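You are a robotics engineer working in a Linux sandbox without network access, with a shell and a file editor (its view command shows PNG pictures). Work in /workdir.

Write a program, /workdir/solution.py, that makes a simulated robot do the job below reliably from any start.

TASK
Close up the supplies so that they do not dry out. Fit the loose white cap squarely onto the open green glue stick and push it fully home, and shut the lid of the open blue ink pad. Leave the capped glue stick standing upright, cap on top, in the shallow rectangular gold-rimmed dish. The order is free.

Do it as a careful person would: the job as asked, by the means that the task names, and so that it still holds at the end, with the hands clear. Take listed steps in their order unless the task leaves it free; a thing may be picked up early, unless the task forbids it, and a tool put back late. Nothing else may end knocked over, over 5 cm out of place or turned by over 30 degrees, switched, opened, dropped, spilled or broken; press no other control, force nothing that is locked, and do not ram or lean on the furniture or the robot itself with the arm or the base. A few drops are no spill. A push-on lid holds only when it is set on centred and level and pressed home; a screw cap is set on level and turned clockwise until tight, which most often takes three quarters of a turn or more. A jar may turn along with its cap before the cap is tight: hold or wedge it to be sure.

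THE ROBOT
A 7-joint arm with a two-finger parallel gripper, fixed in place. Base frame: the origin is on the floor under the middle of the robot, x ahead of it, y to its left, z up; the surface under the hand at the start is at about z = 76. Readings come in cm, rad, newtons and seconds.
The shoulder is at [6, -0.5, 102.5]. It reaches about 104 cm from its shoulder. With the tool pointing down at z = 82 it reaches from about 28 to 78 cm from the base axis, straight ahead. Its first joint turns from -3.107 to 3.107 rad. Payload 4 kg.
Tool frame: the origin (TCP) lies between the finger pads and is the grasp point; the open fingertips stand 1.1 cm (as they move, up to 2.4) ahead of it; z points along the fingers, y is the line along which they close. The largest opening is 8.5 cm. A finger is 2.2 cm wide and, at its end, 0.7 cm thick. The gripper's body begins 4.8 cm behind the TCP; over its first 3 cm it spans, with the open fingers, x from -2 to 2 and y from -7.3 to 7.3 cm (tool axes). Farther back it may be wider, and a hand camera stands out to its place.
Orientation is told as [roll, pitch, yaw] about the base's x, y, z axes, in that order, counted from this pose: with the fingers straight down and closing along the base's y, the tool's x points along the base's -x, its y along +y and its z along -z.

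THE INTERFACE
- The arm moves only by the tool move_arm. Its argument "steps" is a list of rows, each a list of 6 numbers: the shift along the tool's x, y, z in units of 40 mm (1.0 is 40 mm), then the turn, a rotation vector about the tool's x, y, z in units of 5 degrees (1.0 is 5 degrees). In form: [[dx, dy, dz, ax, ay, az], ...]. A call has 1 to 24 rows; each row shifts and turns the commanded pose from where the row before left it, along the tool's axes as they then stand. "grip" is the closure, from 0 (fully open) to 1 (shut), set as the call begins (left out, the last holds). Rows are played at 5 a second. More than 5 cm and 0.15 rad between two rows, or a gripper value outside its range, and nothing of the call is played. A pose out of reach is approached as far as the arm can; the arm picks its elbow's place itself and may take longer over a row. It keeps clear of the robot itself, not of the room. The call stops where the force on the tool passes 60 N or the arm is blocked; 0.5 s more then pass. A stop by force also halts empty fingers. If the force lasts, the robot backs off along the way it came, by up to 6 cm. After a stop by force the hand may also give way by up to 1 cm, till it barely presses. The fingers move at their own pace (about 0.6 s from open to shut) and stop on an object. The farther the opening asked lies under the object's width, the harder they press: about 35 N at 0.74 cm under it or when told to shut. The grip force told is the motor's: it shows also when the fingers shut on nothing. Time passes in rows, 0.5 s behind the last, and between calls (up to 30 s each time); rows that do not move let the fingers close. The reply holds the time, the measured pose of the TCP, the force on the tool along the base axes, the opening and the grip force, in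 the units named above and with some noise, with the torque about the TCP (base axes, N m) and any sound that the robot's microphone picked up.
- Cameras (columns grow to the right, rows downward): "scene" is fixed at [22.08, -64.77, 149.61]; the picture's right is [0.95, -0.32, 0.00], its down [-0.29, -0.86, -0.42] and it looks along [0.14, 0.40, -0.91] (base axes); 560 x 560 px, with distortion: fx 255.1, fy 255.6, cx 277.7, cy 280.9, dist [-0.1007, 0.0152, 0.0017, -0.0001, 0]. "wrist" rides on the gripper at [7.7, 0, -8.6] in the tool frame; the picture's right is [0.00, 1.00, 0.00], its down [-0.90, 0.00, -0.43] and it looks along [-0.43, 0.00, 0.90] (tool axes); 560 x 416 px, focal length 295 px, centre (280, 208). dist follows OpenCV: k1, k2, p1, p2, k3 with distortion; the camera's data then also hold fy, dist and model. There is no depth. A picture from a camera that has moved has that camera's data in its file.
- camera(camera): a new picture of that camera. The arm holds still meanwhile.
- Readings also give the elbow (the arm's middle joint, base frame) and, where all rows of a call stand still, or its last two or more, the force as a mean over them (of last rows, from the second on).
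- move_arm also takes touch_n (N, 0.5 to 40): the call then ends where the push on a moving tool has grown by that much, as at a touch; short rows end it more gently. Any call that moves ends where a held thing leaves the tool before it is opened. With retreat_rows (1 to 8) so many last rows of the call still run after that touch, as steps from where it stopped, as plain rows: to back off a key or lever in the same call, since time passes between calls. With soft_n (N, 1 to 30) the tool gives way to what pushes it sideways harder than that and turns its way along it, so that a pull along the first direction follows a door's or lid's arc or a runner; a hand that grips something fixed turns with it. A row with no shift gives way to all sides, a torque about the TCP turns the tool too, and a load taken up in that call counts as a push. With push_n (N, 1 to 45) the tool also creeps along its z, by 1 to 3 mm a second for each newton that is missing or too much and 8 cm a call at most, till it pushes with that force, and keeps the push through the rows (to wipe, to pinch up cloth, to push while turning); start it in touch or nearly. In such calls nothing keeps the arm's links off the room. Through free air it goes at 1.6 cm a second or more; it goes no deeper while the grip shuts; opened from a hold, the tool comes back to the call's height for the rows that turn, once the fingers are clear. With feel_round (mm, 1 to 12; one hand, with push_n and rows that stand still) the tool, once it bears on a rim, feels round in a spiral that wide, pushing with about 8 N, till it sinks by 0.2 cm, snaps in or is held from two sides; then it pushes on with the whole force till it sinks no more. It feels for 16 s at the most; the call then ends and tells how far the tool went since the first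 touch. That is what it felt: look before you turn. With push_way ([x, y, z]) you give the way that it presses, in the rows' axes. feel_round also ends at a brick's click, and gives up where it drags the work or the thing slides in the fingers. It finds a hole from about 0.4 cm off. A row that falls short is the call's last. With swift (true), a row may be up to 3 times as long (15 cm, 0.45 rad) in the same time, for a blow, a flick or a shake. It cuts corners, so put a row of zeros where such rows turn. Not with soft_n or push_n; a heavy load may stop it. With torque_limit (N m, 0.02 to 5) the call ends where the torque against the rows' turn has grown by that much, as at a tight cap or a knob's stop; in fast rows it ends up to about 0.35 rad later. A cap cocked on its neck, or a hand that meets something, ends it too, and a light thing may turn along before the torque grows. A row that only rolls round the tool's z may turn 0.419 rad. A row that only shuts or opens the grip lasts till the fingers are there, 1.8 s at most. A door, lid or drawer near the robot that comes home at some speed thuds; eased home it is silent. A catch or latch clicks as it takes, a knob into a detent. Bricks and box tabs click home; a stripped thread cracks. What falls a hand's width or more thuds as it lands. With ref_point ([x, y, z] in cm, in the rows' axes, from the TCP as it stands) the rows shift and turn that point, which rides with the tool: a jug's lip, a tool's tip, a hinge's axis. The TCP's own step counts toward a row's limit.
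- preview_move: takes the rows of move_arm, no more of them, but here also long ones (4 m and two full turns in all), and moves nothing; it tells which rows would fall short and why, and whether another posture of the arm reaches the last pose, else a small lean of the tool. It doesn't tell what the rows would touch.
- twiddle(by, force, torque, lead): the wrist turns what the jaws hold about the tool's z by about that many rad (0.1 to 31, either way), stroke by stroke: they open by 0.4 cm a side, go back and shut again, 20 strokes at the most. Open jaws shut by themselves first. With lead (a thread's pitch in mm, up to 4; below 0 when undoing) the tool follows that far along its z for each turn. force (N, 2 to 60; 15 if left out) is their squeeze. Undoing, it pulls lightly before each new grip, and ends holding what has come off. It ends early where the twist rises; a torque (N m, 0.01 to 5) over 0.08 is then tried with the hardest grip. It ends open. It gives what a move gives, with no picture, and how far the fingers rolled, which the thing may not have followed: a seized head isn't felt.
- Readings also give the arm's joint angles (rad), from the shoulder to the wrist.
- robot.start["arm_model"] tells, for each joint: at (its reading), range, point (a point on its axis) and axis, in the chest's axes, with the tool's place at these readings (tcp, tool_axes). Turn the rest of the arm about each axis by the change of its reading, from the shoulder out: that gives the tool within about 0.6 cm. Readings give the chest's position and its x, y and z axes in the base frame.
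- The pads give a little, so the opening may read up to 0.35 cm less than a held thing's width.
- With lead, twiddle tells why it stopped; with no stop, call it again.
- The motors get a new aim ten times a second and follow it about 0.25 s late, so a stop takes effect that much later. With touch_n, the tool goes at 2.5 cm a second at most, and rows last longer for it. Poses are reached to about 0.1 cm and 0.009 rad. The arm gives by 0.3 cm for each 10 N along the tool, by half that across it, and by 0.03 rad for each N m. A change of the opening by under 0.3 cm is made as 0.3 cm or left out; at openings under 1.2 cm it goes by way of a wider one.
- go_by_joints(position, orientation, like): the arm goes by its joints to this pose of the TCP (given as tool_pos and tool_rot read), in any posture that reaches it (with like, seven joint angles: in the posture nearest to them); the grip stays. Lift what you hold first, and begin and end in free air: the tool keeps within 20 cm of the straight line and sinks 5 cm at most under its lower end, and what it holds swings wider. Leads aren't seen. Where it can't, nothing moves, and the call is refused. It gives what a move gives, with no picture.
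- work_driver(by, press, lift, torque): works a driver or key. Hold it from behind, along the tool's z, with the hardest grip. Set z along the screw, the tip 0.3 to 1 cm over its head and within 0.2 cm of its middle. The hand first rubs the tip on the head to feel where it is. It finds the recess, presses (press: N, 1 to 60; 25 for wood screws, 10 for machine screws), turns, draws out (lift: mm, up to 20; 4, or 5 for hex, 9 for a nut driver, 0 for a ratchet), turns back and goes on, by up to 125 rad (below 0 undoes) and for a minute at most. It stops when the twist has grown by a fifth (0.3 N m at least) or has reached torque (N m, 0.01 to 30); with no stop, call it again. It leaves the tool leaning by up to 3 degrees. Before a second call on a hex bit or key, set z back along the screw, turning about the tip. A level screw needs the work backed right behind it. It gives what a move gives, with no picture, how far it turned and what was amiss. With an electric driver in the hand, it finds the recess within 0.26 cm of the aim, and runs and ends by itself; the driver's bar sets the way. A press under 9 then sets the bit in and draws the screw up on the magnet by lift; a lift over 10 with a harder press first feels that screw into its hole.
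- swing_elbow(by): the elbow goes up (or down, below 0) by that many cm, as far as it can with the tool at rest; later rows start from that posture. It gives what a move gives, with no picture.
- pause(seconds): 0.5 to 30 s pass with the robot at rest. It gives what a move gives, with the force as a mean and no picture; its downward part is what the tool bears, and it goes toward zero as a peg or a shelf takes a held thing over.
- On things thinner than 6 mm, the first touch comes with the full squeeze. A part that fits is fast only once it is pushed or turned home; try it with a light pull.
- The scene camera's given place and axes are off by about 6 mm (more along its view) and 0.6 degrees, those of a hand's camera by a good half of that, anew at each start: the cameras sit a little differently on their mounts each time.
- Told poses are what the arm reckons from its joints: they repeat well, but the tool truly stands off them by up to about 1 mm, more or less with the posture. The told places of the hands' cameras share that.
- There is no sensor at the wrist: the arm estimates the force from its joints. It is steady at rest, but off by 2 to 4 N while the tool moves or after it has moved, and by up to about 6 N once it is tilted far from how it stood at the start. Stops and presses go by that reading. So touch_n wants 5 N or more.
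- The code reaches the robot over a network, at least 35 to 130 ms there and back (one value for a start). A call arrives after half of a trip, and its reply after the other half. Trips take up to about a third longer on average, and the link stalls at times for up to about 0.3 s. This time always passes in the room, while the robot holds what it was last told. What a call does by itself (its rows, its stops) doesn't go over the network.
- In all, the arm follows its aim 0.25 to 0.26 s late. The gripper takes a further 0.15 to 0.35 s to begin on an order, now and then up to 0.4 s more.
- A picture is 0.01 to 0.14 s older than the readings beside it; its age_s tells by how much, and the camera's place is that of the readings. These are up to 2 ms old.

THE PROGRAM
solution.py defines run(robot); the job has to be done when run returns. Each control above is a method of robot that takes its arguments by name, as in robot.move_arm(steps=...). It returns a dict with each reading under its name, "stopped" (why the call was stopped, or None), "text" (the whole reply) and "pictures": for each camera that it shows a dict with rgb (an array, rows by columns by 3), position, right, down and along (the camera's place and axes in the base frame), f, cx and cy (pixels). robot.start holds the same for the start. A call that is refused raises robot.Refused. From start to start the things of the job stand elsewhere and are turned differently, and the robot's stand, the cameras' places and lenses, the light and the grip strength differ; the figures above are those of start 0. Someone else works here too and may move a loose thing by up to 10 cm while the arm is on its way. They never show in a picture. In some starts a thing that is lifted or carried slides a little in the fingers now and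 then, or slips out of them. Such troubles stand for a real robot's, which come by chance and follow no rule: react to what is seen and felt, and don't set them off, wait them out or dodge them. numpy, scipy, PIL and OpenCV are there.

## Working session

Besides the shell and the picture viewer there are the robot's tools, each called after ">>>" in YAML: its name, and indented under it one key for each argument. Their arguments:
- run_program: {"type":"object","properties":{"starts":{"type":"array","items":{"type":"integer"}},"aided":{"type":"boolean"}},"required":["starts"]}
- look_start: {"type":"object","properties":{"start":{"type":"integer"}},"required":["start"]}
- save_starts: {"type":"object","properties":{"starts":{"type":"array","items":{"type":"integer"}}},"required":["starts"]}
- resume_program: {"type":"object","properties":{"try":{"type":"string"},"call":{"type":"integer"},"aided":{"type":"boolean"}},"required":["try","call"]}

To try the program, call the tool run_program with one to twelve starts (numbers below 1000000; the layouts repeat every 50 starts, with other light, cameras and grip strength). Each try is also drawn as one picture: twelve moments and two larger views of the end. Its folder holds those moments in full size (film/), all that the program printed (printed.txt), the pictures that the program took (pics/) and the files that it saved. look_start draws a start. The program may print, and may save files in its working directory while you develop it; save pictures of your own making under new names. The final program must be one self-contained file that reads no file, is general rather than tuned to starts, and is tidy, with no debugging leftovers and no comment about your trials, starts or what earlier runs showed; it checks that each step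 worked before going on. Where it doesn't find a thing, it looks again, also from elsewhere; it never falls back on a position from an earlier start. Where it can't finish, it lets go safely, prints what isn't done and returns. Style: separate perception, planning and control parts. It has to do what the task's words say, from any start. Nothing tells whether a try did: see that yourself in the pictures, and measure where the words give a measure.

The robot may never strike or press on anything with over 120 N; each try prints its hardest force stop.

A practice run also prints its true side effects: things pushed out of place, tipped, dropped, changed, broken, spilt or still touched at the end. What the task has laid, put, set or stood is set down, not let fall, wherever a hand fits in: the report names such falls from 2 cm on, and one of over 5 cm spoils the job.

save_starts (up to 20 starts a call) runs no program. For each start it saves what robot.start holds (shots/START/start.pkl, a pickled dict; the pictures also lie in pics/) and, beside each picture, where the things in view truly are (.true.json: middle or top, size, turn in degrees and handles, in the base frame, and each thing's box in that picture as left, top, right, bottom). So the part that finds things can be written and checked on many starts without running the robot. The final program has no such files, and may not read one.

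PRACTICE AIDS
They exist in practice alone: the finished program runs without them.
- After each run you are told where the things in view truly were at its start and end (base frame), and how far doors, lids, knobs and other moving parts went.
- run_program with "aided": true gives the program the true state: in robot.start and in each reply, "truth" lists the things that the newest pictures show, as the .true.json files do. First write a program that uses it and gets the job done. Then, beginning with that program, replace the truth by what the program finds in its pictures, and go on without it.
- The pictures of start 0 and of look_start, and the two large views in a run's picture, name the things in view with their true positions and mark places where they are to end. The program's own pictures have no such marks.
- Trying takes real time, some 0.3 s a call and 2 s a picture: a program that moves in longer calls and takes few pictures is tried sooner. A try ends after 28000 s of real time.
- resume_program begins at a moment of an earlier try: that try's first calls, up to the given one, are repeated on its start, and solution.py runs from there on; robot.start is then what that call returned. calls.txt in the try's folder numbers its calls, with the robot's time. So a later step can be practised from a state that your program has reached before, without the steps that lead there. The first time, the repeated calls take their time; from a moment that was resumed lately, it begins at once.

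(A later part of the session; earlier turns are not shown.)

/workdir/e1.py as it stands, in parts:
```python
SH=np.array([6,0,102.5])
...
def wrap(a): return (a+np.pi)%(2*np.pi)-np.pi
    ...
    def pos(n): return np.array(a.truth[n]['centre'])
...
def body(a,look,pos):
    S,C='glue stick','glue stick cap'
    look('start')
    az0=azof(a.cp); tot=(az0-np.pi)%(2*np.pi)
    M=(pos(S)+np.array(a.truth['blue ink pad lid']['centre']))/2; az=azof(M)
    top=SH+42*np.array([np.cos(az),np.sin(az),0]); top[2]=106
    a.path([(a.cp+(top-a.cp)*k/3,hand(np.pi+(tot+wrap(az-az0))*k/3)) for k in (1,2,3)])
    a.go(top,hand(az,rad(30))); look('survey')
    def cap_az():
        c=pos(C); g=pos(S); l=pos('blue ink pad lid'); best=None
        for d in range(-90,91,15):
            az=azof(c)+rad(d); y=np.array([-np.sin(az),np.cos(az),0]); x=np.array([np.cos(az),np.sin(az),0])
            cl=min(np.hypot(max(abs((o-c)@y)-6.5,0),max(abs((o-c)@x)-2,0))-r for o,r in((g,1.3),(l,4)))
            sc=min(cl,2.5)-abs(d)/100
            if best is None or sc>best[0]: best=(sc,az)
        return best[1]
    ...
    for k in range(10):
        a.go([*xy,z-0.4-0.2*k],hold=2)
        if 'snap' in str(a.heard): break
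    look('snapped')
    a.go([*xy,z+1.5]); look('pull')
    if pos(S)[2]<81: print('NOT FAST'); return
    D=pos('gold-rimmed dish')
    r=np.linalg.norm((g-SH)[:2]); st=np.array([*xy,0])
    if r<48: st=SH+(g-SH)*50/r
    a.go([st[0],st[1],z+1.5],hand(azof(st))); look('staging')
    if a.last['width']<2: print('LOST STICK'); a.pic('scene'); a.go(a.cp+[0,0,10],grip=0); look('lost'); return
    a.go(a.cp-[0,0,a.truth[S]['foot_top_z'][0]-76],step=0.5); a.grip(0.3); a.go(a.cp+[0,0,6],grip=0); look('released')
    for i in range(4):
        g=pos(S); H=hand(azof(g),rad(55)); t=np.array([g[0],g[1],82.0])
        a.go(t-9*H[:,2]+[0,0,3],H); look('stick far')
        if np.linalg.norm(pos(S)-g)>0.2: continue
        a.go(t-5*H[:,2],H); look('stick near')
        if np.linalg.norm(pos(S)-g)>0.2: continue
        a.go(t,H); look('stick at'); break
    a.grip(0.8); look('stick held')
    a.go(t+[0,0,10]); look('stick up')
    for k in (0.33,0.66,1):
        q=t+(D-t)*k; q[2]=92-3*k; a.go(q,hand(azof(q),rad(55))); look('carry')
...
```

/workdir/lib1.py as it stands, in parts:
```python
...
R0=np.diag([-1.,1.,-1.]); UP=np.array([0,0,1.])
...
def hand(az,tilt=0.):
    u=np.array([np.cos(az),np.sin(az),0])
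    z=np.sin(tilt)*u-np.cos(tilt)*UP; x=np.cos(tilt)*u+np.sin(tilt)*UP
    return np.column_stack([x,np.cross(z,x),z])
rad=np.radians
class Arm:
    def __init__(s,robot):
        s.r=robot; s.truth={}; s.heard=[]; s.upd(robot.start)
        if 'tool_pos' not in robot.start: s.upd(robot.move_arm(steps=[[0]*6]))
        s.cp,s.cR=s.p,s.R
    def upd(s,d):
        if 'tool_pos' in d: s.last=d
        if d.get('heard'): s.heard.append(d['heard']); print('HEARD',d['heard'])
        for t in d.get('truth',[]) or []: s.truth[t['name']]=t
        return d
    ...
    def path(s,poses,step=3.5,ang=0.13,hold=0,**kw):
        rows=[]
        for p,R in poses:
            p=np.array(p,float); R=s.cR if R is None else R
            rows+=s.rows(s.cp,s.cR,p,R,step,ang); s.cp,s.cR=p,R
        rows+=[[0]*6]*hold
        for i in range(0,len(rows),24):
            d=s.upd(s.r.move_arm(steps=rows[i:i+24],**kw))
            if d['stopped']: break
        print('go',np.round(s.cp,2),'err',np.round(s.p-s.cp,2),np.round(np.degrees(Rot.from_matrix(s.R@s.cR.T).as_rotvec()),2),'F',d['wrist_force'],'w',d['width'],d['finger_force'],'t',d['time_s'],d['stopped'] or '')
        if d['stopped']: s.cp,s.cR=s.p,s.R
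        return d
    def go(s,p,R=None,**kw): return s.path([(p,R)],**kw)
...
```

>>> run_program:
  starts: [1,2,3,4]
  aided: true

```text
start 1: the program ran to its end; ended at 15 s after 22 calls; force stops 0; side effects: none; picture: runs/009_start1/film.png
truly, at the start (base frame, cm): glue stick middle [33.5, 16.9, 80.1], turned 77.0 degrees; blue ink pad lid middle [75.0, 16.3, 80.5], turned to 110.1 degrees (shut 0.0, open 150.0); gold-rimmed dish middle [85.7, -35.9, 77.1], turned 180.0 degrees; white chipboard tag middle [44.0, -6.0, 76.1], turned 171.0 degrees; brown chipboard tag middle [54.0, -6.0, 76.1], turned -173.0 degrees; memories stamp middle [45.0, -18.0, 77.5], turned 175.0 degrees; hello stamp middle [55.0, -18.0, 77.5], turned -176.0 degrees; crepe glue eraser middle [33.0, -15.0, 76.5], turned -168.0 degrees; red marker cap middle [64.5, -2.0, 76.8], turned 166.0 degrees; red marker middle [65.9, 3.1, 76.8], turned 166.0 degrees; pencil middle [66.0, -18.0, 76.4], turned -92.0 degrees; red ink pad lid middle [39.0, -29.9, 77.6], turned to -0.0 degrees (shut 0.0, open 150.0); glue stick cap middle [61.0, 18.0, 77.3], turned 180.0 degrees; red ink pad middle [39.0, -30.0, 76.7], turned 180.0 degrees; gold button middle [74.8, -8.7, 76.8], turned -61.0 degrees; gold button middle [76.1, -2.8, 76.8], turned -146.0 degrees
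truly, at the end (base frame, cm): glue stick middle [33.5, 16.9, 80.1], turned 77.0 degrees; blue ink pad lid middle [75.0, 16.3, 80.5], turned to 110.1 degrees (shut 0.0, open 150.0); gold-rimmed dish middle [85.7, -35.9, 77.1], turned 180.0 degrees; white chipboard tag middle [44.0, -6.0, 76.1], turned 171.0 degrees; brown chipboard tag middle [54.0, -6.0, 76.1], turned -173.0 degrees; red marker cap middle [64.5, -2.0, 76.8], turned 166.0 degrees; memories stamp middle [45.0, -18.0, 77.5], turned 175.0 degrees; red marker middle [65.9, 3.1, 76.8], turned 166.0 degrees; hello stamp middle [55.0, -18.0, 77.5], turned -176.0 degrees; glue stick cap middle [61.0, 18.0, 77.3], turned 180.0 degrees; crepe glue eraser middle [33.0, -15.0, 76.5], turned -168.0 degrees; pencil middle [66.0, -18.0, 76.4], turned -92.0 degrees; gold button middle [74.8, -8.7, 76.8], turned -61.0 degrees; gold button middle [76.1, -2.8, 76.8], turned -146.0 degrees; gold button middle [77.1, -3.5, 77.1], turned -27.0 degrees; gold button middle [76.9, -4.7, 76.8], turned -112.0 degrees
truly, parts that move: blue ink pad lid turns from 0 (shut) to 150 (open) degrees: 110.1 at the start, 110.1 to 110.1 on the way, 110.1 at the end; red ink pad lid turns from 0 (shut) to 150 (open) degrees: -0 at the start, -0 to -0 on the way, -0 at the end
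  SEE start glue stick {'centre': [33.5, 16.9, 80.1], 'tilt': 0, 'foot_top_z': [76.0, 84.3]}
  SEE start glue stick cap {'centre': [61.0, 18.0, 77.3], 'tilt': 0, 'foot_top_z': [76.0, 78.7]}
  SEE start blue ink pad lid {'centre': [75.0, 16.3, 80.5], 'axis': [1.0, 0.0, 0.0], 'pivot': [75.0, 18.2, 77.0], 'now': 110.1}
  SEE start gold-rimmed dish {'centre': [85.7, -35.9, 77.1], 'tilt': 0, 'foot_top_z': [76.2, 78.0]}
go [ 45.72  13.66 106.  ] err [ -0.11 -12.58   0.89] [ 4.2000e-01 -4.0000e-02 -1.3917e+02] F [0.7, -1.6, 1.2] w 8.52 0.0 t 3.2 
go [ 45.72  13.66 106.  ] err [ -0.07 -12.56   0.78] [  29.26   23.54 -135.89] F [0.4, 0.1, 1.9] w 8.52 0.1 t 4.1 
go [61. 18. 94.] err [-20.18 -23.39  -5.46] [  29.93   23.74 -135.52] F [0.8, 0.9, -1.4] w 5.12 0.0 t 6.0 
go [61. 18. 88.] err [-18.72 -20.75  -4.57] [  29.05   23.27 -136.  ] F [-0.8, -1.5, 0.4] w 5.12 0.0 t 7.2 
go [61.  18.  81.8] err [-18.72 -20.74   1.61] [  29.16   23.15 -136.08] F [-0.8, -1.4, 0.4] w 5.12 0.0 t 8.1 
go [61.  18.  78.9] err [-18.36 -19.79   2.95] [  29.19   23.1  -136.47] F [1.1, -0.9, 0.5] w 5.12 0.0 t 9.1 
grip 0.8 1.73 0.0 [42.65 -1.75 81.85] [1.4, -0.7, -0.4] 
go [61.  18.  88.5] err [-20.79 -23.76   1.77] [  29.27   23.02 -136.59] F [1.2, 0.5, -1.7] w 1.73 0.0 t 11.8 
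go [33.5 16.9 88.5] err [ 16.66 -13.89   8.65] [  28.48   25.   -142.75] F [0.0, -1.7, -1.4] w 1.73 0.2 t 13.4 
LOST CAP
go [33.5 16.9 98.5] err [ 14.84 -16.47   4.56] [  28.92   24.69 -143.25] F [0.1, -1.3, -1.3] w 8.52 0.1 t 14.8

start 2: the program ran to its end; ended at 15 s after 22 calls; force stops 0; side effects: none; picture: runs/009_start2/film.png
truly, at the start (base frame, cm): glue stick middle [57.4, 12.3, 80.1], turned -67.0 degrees; blue ink pad lid middle [75.0, 16.3, 80.5], turned to 110.1 degrees (shut 0.0, open 150.0); gold-rimmed dish middle [85.7, -35.8, 77.1], turned 180.0 degrees; white chipboard tag middle [44.0, -6.0, 76.1], turned 171.0 degrees; glue stick cap middle [61.0, 18.0, 77.3], turned -180.0 degrees; brown chipboard tag middle [54.0, -6.0, 76.1], turned -173.0 degrees; red marker middle [65.9, 3.1, 76.8], turned 166.0 degrees; red marker cap middle [64.5, -2.0, 76.8], turned 166.0 degrees; crepe glue eraser middle [33.0, -15.0, 76.5], turned -168.0 degrees; memories stamp middle [45.0, -18.0, 77.5], turned 175.0 degrees; hello stamp middle [55.0, -18.0, 77.5], turned -176.0 degrees
truly, at the end (base frame, cm): glue stick middle [57.4, 12.3, 80.1], turned -67.0 degrees; blue ink pad lid middle [75.0, 16.3, 80.5], turned to 110.1 degrees (shut 0.0, open 150.0); gold-rimmed dish middle [85.7, -35.8, 77.1], turned 180.0 degrees; glue stick cap middle [61.0, 18.0, 77.3], turned -180.0 degrees; white chipboard tag middle [44.0, -6.0, 76.1], turned 171.0 degrees; brown chipboard tag middle [54.0, -6.0, 76.1], turned -173.0 degrees; red marker middle [65.9, 3.1, 76.8], turned 166.0 degrees; red marker cap middle [64.5, -2.0, 76.8], turned 166.0 degrees; crepe glue eraser middle [33.0, -15.0, 76.5], turned -168.0 degrees; memories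 stamp middle [45.0, -18.0, 77.5], turned 175.0 degrees
truly, parts that move: blue ink pad lid turns from 0 (shut) to 150 (open) degrees: 110.1 at the start, 110.1 to 110.1 on the way, 110.1 at the end; red ink pad lid turns from 0 (shut) to 150 (open) degrees: -0 at the start, -0 to -0 on the way, -0 at the end
  SEE start glue stick {'centre': [57.4, 12.3, 80.1], 'tilt': 0, 'foot_top_z': [76.0, 84.3]}
  SEE start glue stick cap {'centre': [61.0, 18.0, 77.3], 'tilt': 0, 'foot_top_z': [76.0, 78.7]}
  SEE start blue ink pad lid {'centre': [75.0, 16.3, 80.5], 'axis': [1.0, 0.0, 0.0], 'pivot': [75.0, 18.2, 77.0], 'now': 110.1}
  SEE start gold-rimmed dish {'centre': [85.7, -35.8, 77.1], 'tilt': 0, 'foot_top_z': [76.2, 78.0]}
go [ 46.86   9.71 106.  ] err [-3.17 -0.57  1.34] [   0.34   -0.16 -120.48] F [0.1, -1.2, -1.8] w 8.52 0.0 t 3.8 
go [ 46.86   9.71 106.  ] err [-3.22 -0.47  1.24] [  26.26   23.88 -117.86] F [0.5, -1.1, -1.4] w 8.52 0.0 t 4.6 
go [61. 18. 94.] err [-16.97 -10.95   8.8 ] [   6.42    5.36 -135.91] F [0.4, -0.5, 0.1] w 5.13 0.0 t 5.7 
go [61. 18. 88.] err [-16.61 -10.32   8.78] [   6.22    5.06 -136.04] F [-0.3, 0.3, -0.6] w 5.13 0.1 t 6.8 
go [61.  18.  81.8] err [-16.26  -9.69   8.86] [   6.31    5.08 -135.98] F [0.3, -0.1, -0.7] w 5.13 0.0 t 8.0 
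go [61.  18.  78.9] err [-16.06  -9.39   8.86] [   6.52    5.11 -136.04] F [-0.9, -0.3, -0.2] w 5.13 0.0 t 8.9 
grip 0.8 1.71 0.2 [44.93  8.61 87.8 ] [-0.9, -0.3, -0.4] 
go [61.  18.  88.5] err [-16.64 -10.39   8.89] [   6.81    5.27 -135.98] F [0.0, -0.4, -1.1] w 1.71 0.1 t 11.6 
go [57.4 12.3 88.5] err [-14.43   1.95   9.43] [   6.62    4.87 -136.09] F [0.3, -0.5, -0.5] w 1.71 0.0 t 12.9 
LOST CAP
go [57.4 12.3 98.5] err [-14.97   0.88   9.37] [   6.8     5.26 -136.18] F [0.3, 0.1, -1.2] w 8.52 0.0 t 14.9

start 3: the program ran to its end; ended at 70 s after 72 calls; force stops 0; side effects: none; picture: runs/009_start3/film.png
truly, at the start (base frame, cm): glue stick middle [45.1, -16.5, 80.1], turned -149.0 degrees; blue ink pad lid middle [64.6, -41.5, 80.5], turned to 110.1 degrees (shut 0.0, open 150.0); gold-rimmed dish middle [35.2, -85.9, 77.1], turned 135.0 degrees; glue stick cap middle [55.9, -30.4, 77.3], turned 135.0 degrees
truly, at the end (base frame, cm): glue stick middle [33.3, -87.6, 80.8], turned 161.0 degrees; blue ink pad lid middle [68.8, -37.4, 77.6], turned to -0.0 degrees (shut 0.0, open 150.0); gold-rimmed dish middle [35.2, -85.9, 77.1], turned 135.0 degrees; blue ink pad middle [68.7, -37.5, 76.7], turned 135.0 degrees; red marker middle [48.8, -44.4, 76.8], turned 121.0 degrees; red marker cap middle [44.2, -47.0, 76.8], turned 121.0 degrees; gold button middle [51.8, -55.8, 76.8], turned 169.0 degrees; gold button middle [52.0, -57.0, 77.1], turned -72.0 degrees; gold button middle [52.7, -57.7, 77.4], turned -38.0 degrees; gold button middle [53.1, -57.4, 76.8], turned 152.0 degrees; gold button middle [53.2, -58.7, 77.1], turned -89.0 degrees; gold button middle [51.1, -57.6, 76.8], turned -157.0 degrees; gold button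 middle [54.2, -59.2, 76.8], turned 135.0 degrees; gold button middle [52.2, -59.3, 76.8], turned -174.0 degrees; clear charm box middle [50.0, -59.1, 77.6], turned 123.0 degrees; gold button middle [51.1, -59.9, 77.1], turned -55.0 degrees
truly, parts that move: blue ink pad lid turns from 0 (shut) to 150 (open) degrees: 110.1 at the start, -0 to 110.1 on the way, -0 at the end; trimmer rail turns from 0 (shut) to 100 (open) degrees: -0 at the start, -0 to -0 on the way, -0 at the end; width stop slides from 0 (shut) to 90 (open) mm: 0 at the start, 0 to 0 on the way, 0 at the end
0.7], 'tilt': 6, 'foot_top_z': [89.2, 92.2]}
go [ 35.2 -85.9  89. ] err [ 0.64 -0.31 -2.59] [3.76 9.18 0.03] F [2.2, 0.0, 0.2] w 2.45 39.1 t 45.0 
  SEE carry glue stick {'centre': [35.5, -86.2, 85.3], 'tilt': 8, 'foot_top_z': [80.9, 89.6]}
  SEE carry glue stick cap {'centre': [36.0, -85.9, 89.1], 'tilt': 8, 'foot_top_z': [87.5, 90.6]}
[ 35.2 -85.9  77.1] [array([ 38. , -86.2,  76.8]), array([ 35.8, -82.7,  76.8])]
go [ 34.13 -87.32  83.61] err [ 0.04 -0.07 -1.63] [3.27 8.88 0.04] F [1.8, 0.9, 5.8] w 2.48 39.0 t 46.0 
  SEE above dish glue stick {'centre': [33.9, -87.4, 80.9], 'tilt': 7, 'foot_top_z': [76.6, 85.3]}
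  SEE above dish glue stick cap {'centre': [34.3, -87.1, 84.7], 'tilt': 7, 'foot_top_z': [83.2, 86.3]}
go [ 34.13 -87.32  80.61] err [ 0.02 -0.09  1.37] [3.52 8.76 0.15] F [2.2, 0.7, 2.3] w 2.48 39.2 t 47.5 stopped in row 4: the force on the tool changed by as much as was asked; the commanded pose now lies on the row's line, as far along as the tool got
grip 0.3 5.92 0.0 [ 34.08 -87.34  81.93] [1.4, 0.8, 1.0] 
  SEE let go glue stick {'centre': [33.3, -87.6, 80.8], 'tilt': 0, 'foot_top_z': [76.6, 84.9]}
  SEE let go glue stick cap {'centre': [33.3, -87.6, 84.6], 'tilt': 0, 'foot_top_z': [83.3, 86.0]}
go [ 32.95 -82.25  86.55] err [-0.06 -0.05 -0.16] [ 0.49  0.3  -0.56] F [1.5, -0.2, 0.8] w 8.53 0.0 t 51.0 
go [ 32.95 -82.25  92.55] err [ 0.    0.07 -0.04] [ 0.63  0.28 -0.53] F [0.9, 0.7, -0.1] w 8.53 0.1 t 52.0 
go [ 60.92 -36.86  94.  ] err [ 0.29 -0.11 -0.07] [ 0.04  0.61 -0.17] F [0.6, -0.4, 0.3] w 8.53 0.1 t 56.0 
go [ 60.24 -44.28  90.98] err [ 0.2  -0.13  0.02] [ 0.24  0.28 -0.16] F [2.5, -0.9, -0.2] w 0.0 32.8 t 57.7 
go [ 60.24 -44.28  82.98] err [ 0.17 -0.15 -0.05] [ 0.24  0.28 -0.33] F [2.4, -1.3, -0.2] w 0.0 32.9 t 59.1 
HEARD thud
go [ 69.67 -36.66  80.5 ] err [ 0.17 -0.11 -0.05] [ 0.24  0.28 -0.33] F [1.5, 0.1, -0.2] w 0.0 32.3 t 65.6 
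go [ 69.67 -36.66  79.  ] err [ 0.22 -0.24  1.4 ] [ 0.09 -0.01 -0.25] F [1.5, -0.5, 0.2] w 0.0 31.1 t 67.0 stopped in row 4: the force on the tool changed by as much as was asked; the commanded pose now lies on the row's line, as far along as the tool got
  SEE pad shut blue ink pad lid {'centre': [68.8, -37.4, 77.6], 'axis': [0.71, -0.71, 0.0], 'pivot': [66.0, -40.2, 77.0], 'now': -0.0}
go [ 69.89 -36.9   88.4 ] err [ 0.    0.02 -0.06] [ 0.24  0.69 -0.01] F [3.2, -0.3, 0.0] w 0.0 32.6 t 68.4 
go [ 60.92 -36.86  94.  ] err [-0.03  0.01  0.03] [ 0.16  0.24 -0.03] F [0.7, -1.5, 0.8] w 8.53 0.0 t 70.3

start 4: the program ran to its end; ended at 18 s after 22 calls; force stops 0; side effects: none; picture: runs/009_start4/film.png
truly, at the start (base frame, cm): glue stick middle [32.8, 2.1, 80.1], turned 17.0 degrees; blue ink pad lid middle [75.0, 16.3, 80.5], turned to 110.1 degrees (shut 0.0, open 150.0); gold-rimmed dish middle [85.7, -35.9, 77.1], turned 180.0 degrees; glue stick cap middle [61.0, 18.0, 77.3], turned 180.0 degrees
truly, at the end (base frame, cm): glue stick middle [32.8, 2.1, 80.1], turned 17.0 degrees; blue ink pad lid middle [75.0, 16.3, 80.5], turned to 110.1 degrees (shut 0.0, open 150.0)
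truly, parts that move: blue ink pad lid turns from 0 (shut) to 150 (open) degrees: 110.1 at the start, 110.1 to 110.1 on the way, 110.1 at the end
  SEE start glue stick {'centre': [32.8, 2.1, 80.1], 'tilt': 0, 'foot_top_z': [76.0, 84.3]}
  SEE start glue stick cap {'centre': [61.0, 18.0, 77.3], 'tilt': 0, 'foot_top_z': [76.0, 78.7]}
  SEE start blue ink pad lid {'centre': [75.0, 16.3, 80.5], 'axis': [1.0, 0.0, 0.0], 'pivot': [75.0, 18.2, 77.0], 'now': 110.1}
  SEE start gold-rimmed dish {'centre': [85.7, -35.9, 77.1], 'tilt': 0, 'foot_top_z': [76.2, 78.0]}
go [ 47.25   7.92 106.  ] err [-6.51 11.55  2.38] [ 4.2000e-01 -2.0000e-02 -1.0556e+02] F [0.4, 0.1, 0.7] w 8.51 0.1 t 4.8 
go [ 47.25   7.92 106.  ] err [-6.71 11.59  2.38] [  22.55   24.74 -102.94] F [0.6, -0.7, 0.3] w 8.51 0.1 t 5.6 
go [61. 18. 94.] err [-17.43  -2.32   5.91] [  10.68   11.02 -109.08] F [-0.3, 1.4, -1.5] w 5.12 0.1 t 6.9 
go [61. 18. 88.] err [-17.27  -0.95   6.08] [  10.68   11.02 -109.08] F [-0.5, 0.0, 1.0] w 5.12 0.0 t 8.1 
go [61.  18.  81.8] err [-17.06   0.48   6.27] [  10.68   11.02 -109.08] F [-0.1, 0.1, 0.3] w 5.12 0.0 t 9.3 
go [61.  18.  78.9] err [-16.91   1.13   6.27] [  10.76   11.13 -109.07] F [-1.0, -0.9, 0.9] w 5.12 0.1 t 10.2 
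grip 0.8 1.72 0.1 [44.1  19.1  85.22] [-1.0, -0.8, 1.0] 
go [61.  18.  88.5] err [-17.26  -1.07   6.18] [  10.81   11.09 -109.08] F [1.2, -0.4, -0.1] w 1.72 0.1 t 13.1 
go [32.8  2.1 88.5] err [ 5.39 45.98 13.11] [  10.63   11.03 -109.17] F [0.9, 0.3, -0.9] w 1.72 0.0 t 16.0 
LOST CAP
go [32.8  2.1 98.5] err [ 5.07 43.67 12.83] [  10.66   11.21 -109.26] F [0.4, 0.1, 0.0] w 8.48 0.0 t 18.0
```

```bash
cd /workdir; python3 - <<'E'
import pickle,numpy as np
np.set_printoptions(suppress=True,linewidth=200)
for s in range(50):
    d=pickle.load(open(f'shots/{s}/start.pkl','rb')); print(s,d['joint angles'],end=' | ' if s%2==0 else '\n')
for tag,p,l,t in pickle.load(open('runs/009_start3/log.pkl','rb')): print(tag,l['tool_pos'],l['joint angles'],l['elbow'],l['wrist_force'])
E
grep -v SEE runs/009_start3/printed.txt | cut -c1-170 | head -42
```

```text
0 [-0.014, 0.222, 0.346, 1.538, -0.075, 1.395, -2.777] | 1 [2.114, -0.764, 1.379, 1.552, 0.759, 1.717, 2.471]
2 [-0.714, 0.468, -1.443, 1.559, 0.464, 1.524, 2.403] | 3 [-0.028, 0.208, 0.314, 1.4, -0.065, 1.545, -2.803]
4 [0.756, 0.243, -0.007, 1.386, 0.002, 1.513, 2.379] | 5 [0.014, 0.176, 0.616, 1.501, -0.101, 1.496, -2.539]
6 [-1.0, 0.291, 0.077, 1.463, -0.023, 1.391, -2.063] | 7 [0.876, 0.274, 0.017, 1.59, -0.005, 1.278, 2.281]
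8 [0.471, 0.197, -0.267, 1.539, 0.052, 1.414, 2.398] | 9 [-0.346, 0.421, -1.052, 1.585, 0.372, 1.354, 2.391]
10 [0.817, 0.585, 1.588, 1.464, -0.59, 1.667, -2.431] | 11 [2.196, -0.749, 1.496, 1.681, 0.749, 1.539, 2.386]
12 [-0.625, 0.175, 0.145, 1.703, -0.026, 1.264, -2.367] | 13 [0.267, 0.278, 0.616, 1.651, -0.168, 1.265, -2.761]
14 [0.19, 0.272, -0.445, 1.33, 0.117, 1.566, 2.52] | 15 [-1.25, 0.094, 0.017, 1.527, -0.002, 1.52, -1.874]
16 [-1.415, 0.119, 0.01, 1.566, -0.002, 1.456, -1.716] | 17 [-0.667, 0.436, -1.115, 1.593, 0.4, 1.361, 2.644]
18 [-0.414, 0.471, 0.401, 1.328, -0.182, 1.377, -2.332] | 19 [1.906, -0.562, 1.19, 1.63, 0.525, 1.719, 2.449]
20 [-0.173, 0.239, 0.529, 1.466, -0.12, 1.468, -2.44] | 21 [0.304, 0.218, 0.768, 1.627, -0.155, 1.36, -2.656]
22 [2.19, -0.75, 1.496, 1.682, 0.749, 1.541, 2.389] | 23 [0.012, 0.223, 0.543, 1.382, -0.113, 1.566, -2.621]
24 [-0.072, 0.223, 0.497, 1.381, -0.105, 1.566, -2.585] | 25 [-0.044, 0.215, 0.328, 1.477, -0.07, 1.463, -2.772]
26 [-0.209, 0.379, -0.859, 1.564, 0.291, 1.333, 2.457] | 27 [0.26, 0.222, 0.609, 1.405, -0.126, 1.553, -2.801]
28 [-0.588, 0.398, -1.119, 1.463, 0.354, 1.503, 2.618] | 29 [-2.442, -0.728, -1.513, 1.571, -0.726, 1.607, -2.229]
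30 [0.119, 0.223, 0.593, 1.393, -0.124, 1.562, -2.677] | 31 [0.749, 0.262, -0.099, 1.487, 0.026, 1.393, 2.293]
32 [-0.412, 0.452, 0.414, 1.222, -0.176, 1.499, -2.34] | 33 [-0.012, 0.223, 0.51, 1.44, -0.108, 1.506, -2.625]
34 [-0.051, 0.216, 0.316, 1.501, -0.066, 1.435, -2.773] | 35 [-0.157, 0.23, 0.503, 1.396, -0.11, 1.543, -2.491]
36 [0.023, 0.206, 0.328, 1.377, -0.066, 1.569, -2.843] | 37 [-1.471, 0.36, 0.005, 1.494, -0.002, 1.286, -1.665]
38 [-0.674, 0.422, -1.107, 1.571, 0.382, 1.388, 2.672] | 39 [-0.471, 0.435, -1.216, 1.417, 0.407, 1.562, 2.428]
40 [-0.866, 0.288, -0.003, 1.597, 0.002, 1.255, -2.279] | 41 [-0.288, 0.234, 0.447, 1.4, -0.101, 1.531, -2.414]
42 [2.213, -0.796, 1.499, 1.503, 0.798, 1.67, 2.499] | 43 [0.501, 0.243, -0.22, 1.328, 0.052, 1.576, 2.429]
44 [-0.145, 0.482, 0.62, 1.33, -0.276, 1.414, -2.386] | 45 [0.742, 0.457, -0.026, 1.208, 0.01, 1.477, 2.377]
46 [-0.044, 0.237, 0.555, 1.492, -0.126, 1.447, -2.541] | 47 [-0.665, 0.431, -1.114, 1.583, 0.393, 1.372, 2.653]
48 [0.286, 0.45, -0.408, 1.164, 0.175, 1.56, 2.482] | 49 [-1.506, 0.367, 0.012, 1.487, -0.005, 1.29, -1.623]
start [44.7, -10.58, 111.76] [-0.028, 0.208, 0.314, 1.4, -0.065, 1.545, -2.803] [14.91, -0.8, 143.6] [0.0, 0.0, 0.0]
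survey [42.13, -21.42, 106.08] [-0.492, -0.063, 0.04, 2.011, 0.012, 0.675, -0.009] [3.38, 0.79, 144.5] [1.2, -0.6, 1.2]
cap high [55.92, -30.42, 94.18] [-0.513, 0.73, 0.075, 1.119, -0.052, 1.29, 0.037] [30.2, -14.31, 133.79] [0.6, -1.1, -0.2]
cap mid [55.92, -30.39, 88.15] [-0.525, 0.785, 0.045, 1.215, -0.037, 1.14, 0.026] [31.5, -15.39, 132.22] [0.9, -1.3, -0.2]
cap low [55.88, -30.43, 81.97] [-0.527, 0.859, 0.045, 1.285, -0.04, 0.995, 0.031] [33.3, -16.52, 129.88] [0.8, -0.7, -0.6]
cap at [55.95, -30.5, 79.01] [-0.527, 0.902, 0.045, 1.3, -0.044, 0.935, 0.033] [34.29, -17.09, 128.5] [2.2, -1.4, -0.2]
cap held [55.92, -30.46, 78.97] [-0.527, 0.902, 0.045, 1.302, -0.044, 0.934, 0.033] [34.29, -17.09, 128.5] [2.0, -1.7, -0.8]
cap up [55.88, -30.43, 88.63] [-0.524, 0.782, 0.052, 1.208, -0.038, 1.154, 0.028] [31.41, -15.3, 132.3] [1.0, -0.8, -0.1]
over stick [45.13, -16.5, 88.57] [-0.398, 0.459, 0.005, 1.829, -0.002, 0.85, 0.0] [22.99, -7.71, 140.22] [0.8, -2.2, -0.7]
rim [45.25, -16.52, 87.46] [-0.396, 0.48, 0.007, 1.838, -0.002, 0.82, -0.002] [23.71, -8.0, 139.81] [2.3, -1.7, -0.4]
on [45.25, -16.47, 85.73] [-0.394, 0.51, 0.007, 1.859, -0.003, 0.77, -0.002] [24.81, -8.41, 139.2] [1.1, 0.1, -0.9]
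snapped [45.29, -16.54, 85.56] [-0.396, 0.513, 0.007, 1.861, -0.003, 0.764, 0.0] [24.89, -8.52, 139.1] [0.3, -0.2, 9.6]
pull [45.2, -16.47, 87.16] [-0.394, 0.483, 0.009, 1.845, -0.003, 0.808, -0.002] [23.9, -8.0, 139.7] [0.7, -0.2, -1.1]
staging [52.13, -19.51, 87.13] [-0.393, 0.625, 0.016, 1.576, -0.009, 0.939, 0.005] [28.51, -9.9, 136.59] [-0.1, 0.1, -0.2]
released [52.11, -19.49, 91.65] [-0.391, 0.565, 0.017, 1.518, -0.009, 1.056, 0.005] [26.61, -9.08, 138.01] [0.8, -1.2, -0.9]
stick far [46.48, -17.17, 90.5] [-0.56, 0.326, -0.192, 2.531, -0.131, -0.501, 0.14] [17.01, -7.61, 142.41] [3.1, -1.5, 1.6]
stick near [48.6, -18.08, 84.69] [-0.56, 0.583, -0.208, 2.512, -0.136, -0.738, 0.171] [25.21, -12.72, 137.72] [1.2, -1.5, -0.1]
stick at [51.82, -19.47, 81.16] [-0.545, 0.721, -0.187, 2.412, -0.124, -0.775, 0.176] [29.39, -14.8, 134.21] [0.8, -1.1, -0.6]
stick held [51.86, -19.5, 81.19] [-0.545, 0.721, -0.187, 2.41, -0.126, -0.775, 0.176] [29.39, -14.8, 134.21] [0.7, -1.4, -1.0]
stick up [53.44, -20.15, 90.91] [-0.534, 0.408, -0.166, 2.3, -0.178, -0.354, 0.199] [19.99, -8.9, 141.09] [2.0, -0.6, 1.7]
carry [47.69, -41.93, 89.51] [-0.7, 0.541, 0.063, 2.094, -0.199, -0.297, 0.188] [22.29, -14.39, 138.49] [1.0, -0.7, -0.7]
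carry [41.9, -63.81, 87.96] [-0.915, 0.782, 0.162, 1.639, -0.175, -0.098, 0.145] [23.69, -23.89, 132.21] [2.7, -0.6, -0.5]
carry [35.84, -86.21, 86.41] [-1.1, 1.187, 0.314, 0.777, -0.274, 0.36, 0.129] [23.2, -35.12, 117.99] [2.2, 0.0, 0.2]
above dish [34.17, -87.39, 81.98] [-1.148, 1.26, 0.264, 0.761, -0.278, 0.283, 0.171] [22.01, -36.8, 115.19] [1.8, 0.9, 5.8]
touch [34.15, -87.41, 81.98] [-1.15, 1.26, 0.26, 0.754, -0.276, 0.293, 0.171] [21.79, -36.89, 115.21] [2.2, 0.7, 2.3]
let go [34.08, -87.34, 81.93] [-1.143, 1.262, 0.279, 0.749, -0.278, 0.311, 0.154] [22.09, -36.7, 115.09] [1.4, 0.8, 1.0]
back [32.89, -82.3, 86.39] [-1.117, 1.059, 0.239, 1.066, -0.264, 0.192, 0.194] [21.61, -33.3, 122.89] [1.5, -0.2, 0.8]
done [32.95, -82.18, 92.51] [-1.105, 0.981, 0.271, 1.03, -0.253, 0.311, 0.18] [21.19, -31.61, 125.7] [0.9, 0.7, -0.1]
pad [61.21, -36.97, 93.93] [-0.534, 0.565, 0.084, 1.7, -0.194, 0.19, 0.173] [25.2, -12.01, 137.98] [0.6, -0.4, 0.3]
pad above [60.44, -44.41, 91.0] [-1.148, 0.874, -0.539, 1.262, -0.075, 0.668, 0.913] [18.61, -29.49, 129.69] [2.5, -0.9, -0.2]
pad behind [60.41, -44.43, 82.93] [-1.154, 0.991, -0.539, 1.326, -0.063, 0.506, 0.969] [19.59, -32.3, 125.8] [2.4, -1.3, -0.2]
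pad shut [69.89, -36.9, 80.4] [-0.892, 1.033, -0.438, 1.276, -0.066, 0.403, 0.796] [28.2, -28.41, 124.19] [1.5, -0.5, 0.2]
end [60.89, -36.85, 94.03] [-0.555, 0.559, 0.059, 1.714, -0.188, 0.18, 0.175] [24.71, -12.18, 138.08] [0.7, -1.5, 0.8]
go [ 42.12 -21.44 106.  ] err [0.01 0.02 0.03] [-0.26  0.02  0.12] F [0.2, -0.8, -0.2] w 8.53 0.0 t 4.9 
go [ 42.12 -21.44 106.  ] err [0.01 0.02 0.08] [-0.11  0.3   0.04] F [1.2, -0.6, 1.2] w 8.53 0.0 t 6.5 
go [ 55.9 -30.4  94. ] err [ 0.02 -0.02  0.18] [-0.09 -0.15  0.03] F [0.6, -1.1, -0.2] w 5.13 0.0 t 9.1 
go [ 55.9 -30.4  88. ] err [0.02 0.01 0.15] [-0.06 -0.1   0.03] F [0.9, -1.3, -0.2] w 5.13 0.0 t 10.3 
go [ 55.9 -30.4  81.8] err [-0.02 -0.03  0.17] [-0.09 -0.15  0.03] F [0.8, -0.7, -0.6] w 5.13 0.1 t 12.1 
go [ 55.9 -30.4  78.9] err [ 0.05 -0.1   0.11] [-0.09 -0.15  0.03] F [2.2, -1.4, -0.2] w 5.13 0.1 t 12.9 
grip 0.8 2.65 32.9 [ 55.92 -30.46  78.97] [2.0, -1.7, -0.8] 
go [ 55.9 -30.4  88.5] err [-0.02 -0.03  0.13] [-0.16 -0.04 -0.02] F [1.0, -0.8, -0.1] w 2.55 39.8 t 16.1 
go [ 45.1 -16.5  88.5] err [0.03 0.   0.07] [-0.2  -0.17 -0.3 ] F [0.8, -2.2, -0.7] w 2.55 39.7 t 18.0 
off [-0.13  0.   -1.57]
go [ 45.23 -16.5   87.37] err [ 0.02 -0.02  0.09] [-0.2  -0.17 -0.3 ] F [2.3, -1.7, -0.4] w 2.55 39.2 t 19.1 
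go [ 45.23 -16.5   85.67] err [0.02 0.03 0.06] [-0.2  -0.17 -0.3 ] F [1.1, 0.1, -0.9] w 2.55 39.2 t 20.5 
go [ 45.23 -16.5   85.17] err [ 0.09 -0.05  0.51] [-0.22 -0.22 -0.3 ] F [-0.2, -0.4, 7.1] w 2.55 39.5 t 21.8 
HEARD snap
go [ 45.23 -16.5   84.97] err [ 0.06 -0.04  0.59] [-0.2  -0.17 -0.3 ] F [0.3, -0.2, 9.6] w 2.55 39.7 t 22.9 
go [ 45.23 -16.5   87.07] err [-0.03  0.03  0.09] [-0.2  -0.17 -0.3 ] F [0.7, -0.2, -1.1] w 2.55 39.2 t 23.8 
go [ 52.07 -19.44  87.07] err [ 0.06 -0.07  0.06] [-0.15 -0.06 -0.3 ] F [-0.1, 0.1, -0.2] w 2.55 39.3 t 25.0 
go [ 52.07 -19.44  85.57] err [ 0.01 -0.04  0.05] [-0.2  -0.17 -0.3 ] F [0.7, -2.0, 0.0] w 2.55 39.5 t 26.3 
grip 0.3 5.95 0.1 [ 52.07 -19.48  85.62] [0.7, -1.9, 0.4] 
go [ 52.07 -19.44  91.57] err [ 0.04 -0.05  0.08] [-0.2  -0.17 -0.3 ] F [0.8, -1.2, -0.9] w 8.53 0.1 t 29.1 
go [ 45.21 -16.62  90.16] err [ 1.27 -0.55  0.34] [ 3.81  9.15 -0.24] F [3.1, -1.5, 1.6] w 8.53 0.2 t 31.6 
go [ 48.23 -17.9   84.87] err [ 0.37 -0.18 -0.18] [ 3.87  9.12 -0.04] F [1.2, -1.5, -0.1] w 8.53 0.2 t 32.8 
go [ 52.  -19.5  82. ] err [-0.18  0.03 -0.84] [ 3.92  9.22 -0.15] F [0.8, -1.1, -0.6] w 8.53 0.1 t 33.8 
grip 0.8 2.48 39.8 [ 51.86 -19.5   81.19] [0.7, -1.4, -1.0] 
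go [ 52.  -19.5  92. ] err [ 1.44 -0.65 -1.09] [ 3.92  9.22 -0.15] F [2.0, -0.6, 1.7] w 2.48 39.8 t 37.9 
go [ 46.46 -41.41  91.01] err [ 1.23 -0.52 -1.5 ] [ 3.71  9.26 -0.2 ] F [1.0, -0.7, -0.7] w 2.45 39.5 t 40.9 
go [ 40.91 -63.32  90.02] err [ 0.99 -0.49 -2.06] [ 3.77  9.   -0.09] F [2.7, -0.6, -0.5] w 2.45 39.5 t 43.0 
go [ 35.2 -85.9  89. ] err [ 0.64 -0.31 -2.59] [3.76 9.18 0.03] F [2.2, 0.0, 0.2] w 2.45 39.1 t 45.0 
[ 35.2 -85.9  77.1] [array([ 38. , -86.2,  76.8]), array([ 35.8, -82.7,  76.8])]
go [ 34.13 -87.32  83.61] err [ 0.04 -0.07 -1.63] [3.27 8.88 0.04] F [1.8, 0.9, 5.8] w 2.48 39.0 t 46.0 
go [ 34.13 -87.32  80.61] err [ 0.02 -0.09  1.37] [3.52 8.76 0.15] F [2.2, 0.7, 2.3] w 2.48 39.2 t 47.5 stopped in row 4: the force on the tool changed by as much as was 
grip 0.3 5.92 0.0 [ 34.08 -87.34  81.93] [1.4, 0.8, 1.0] 
go [ 32.95 -82.25  86.55] err [-0.06 -0.05 -0.16] [ 0.49  0.3  -0.56] F [1.5, -0.2, 0.8] w 8.53 0.0 t 51.0 
go [ 32.95 -82.25  92.55] err [ 0.    0.07 -0.04] [ 0.63  0.28 -0.53] F [0.9, 0.7, -0.1] w 8.53 0.1 t 52.0 
go [ 60.92 -36.86  94.  ] err [ 0.29 -0.11 -0.07] [ 0.04  0.61 -0.17] F [0.6, -0.4, 0.3] w 8.53 0.1 t 56.0 
go [ 60.24 -44.28  90.98] err [ 0.2  -0.13  0.02] [ 0.24  0.28 -0.16] F [2.5, -0.9, -0.2] w 0.0 32.8 t 57.7 
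go [ 60.24 -44.28  82.98] err [ 0.17 -0.15 -0.05] [ 0.24  0.28 -0.33] F [2.4, -1.3, -0.2] w 0.0 32.9 t 59.1 
HEARD thud
go [ 69.67 -36.66  80.5 ] err [ 0.17 -0.11 -0.05] [ 0.24  0.28 -0.33] F [1.5, 0.1, -0.2] w 0.0 32.3 t 65.6 
go [ 69.67 -36.66  79.  ] err [ 0.22 -0.24  1.4 ] [ 0.09 -0.01 -0.25] F [1.5, -0.5, 0.2] w 0.0 31.1 t 67.0 stopped in row 4: the force on the tool changed by as much as w
go [ 69.89 -36.9   88.4 ] err [ 0.    0.02 -0.06] [ 0.24  0.69 -0.01] F [3.2, -0.3, 0.0] w 0.0 32.6 t 68.4 
go [ 60.92 -36.86  94.  ] err [-0.03  0.01  0.03] [ 0.16  0.24 -0.03] F [0.7, -1.5, 0.8] w 8.53 0.0 t 70.3 
```

View /workdir/runs/009_start3/film.png

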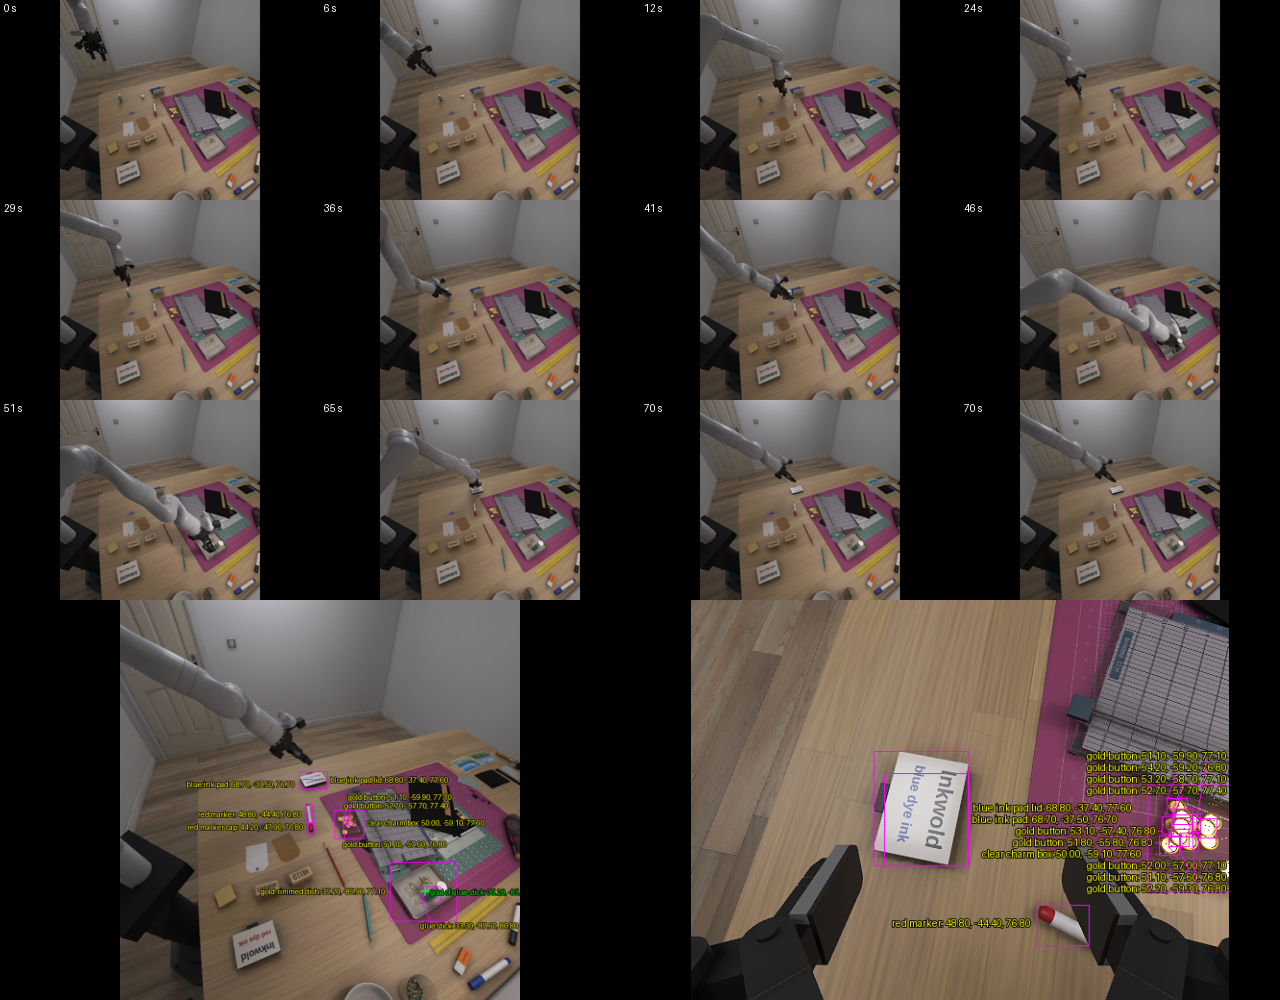

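```bash
cd /workdir; python3 - <<'E'
s=open('lib1.py').read()
s=s.replace("rad=np.radians\n","rad=np.radians\nimport builtins\nLOG=open('log.txt','w')\ndef print(*a): builtins.print(*a,file=LOG,flush=True)\n")
s=s.replace("        if d['stopped']: s.cp,s.cR=s.p,s.R\n","        if d['stopped'] or 'short' in d['text']: s.cp,s.cR=s.p,s.R; print(d['text'].split('chest axes')[1][60:])\n")
open('lib1.py','w').write(s)
s=open('e1.py').read()
s=s.replace("    a.path([(a.cp+(top-a.cp)*k/3,hand(np.pi+(tot+wrap(az-az0))*k/3)) for k in (1,2,3)])\n","""    H=hand(az,rad(30)); rpy=Rot.from_matrix(H@R0).as_euler('xyz')
    d=a.upd(a.r.go_by_joints(position=list(top),orientation=list(rpy),like=[az,0,0,2.0,0,0.7,0])); print(d['text']); a.cp,a.cR=top,H
""")
s=s.replace("if r<48: st=SH+(g-SH)*50/r","if r<57: st=SH+(g-SH)*57/r\n    if np.linalg.norm((st-pos('blue ink pad lid'))[:2])<14 or np.linalg.norm((st-pos('red marker'))[:2])<9: st=c")
s=s.replace("t-9*H[:,2]+[0,0,3]","t-8*H[:,2]+[0,0,2]")
open('e1.py','w').write(s)
E
cat lib1.py e1.py > solution.py
```

```text
(no output)
```

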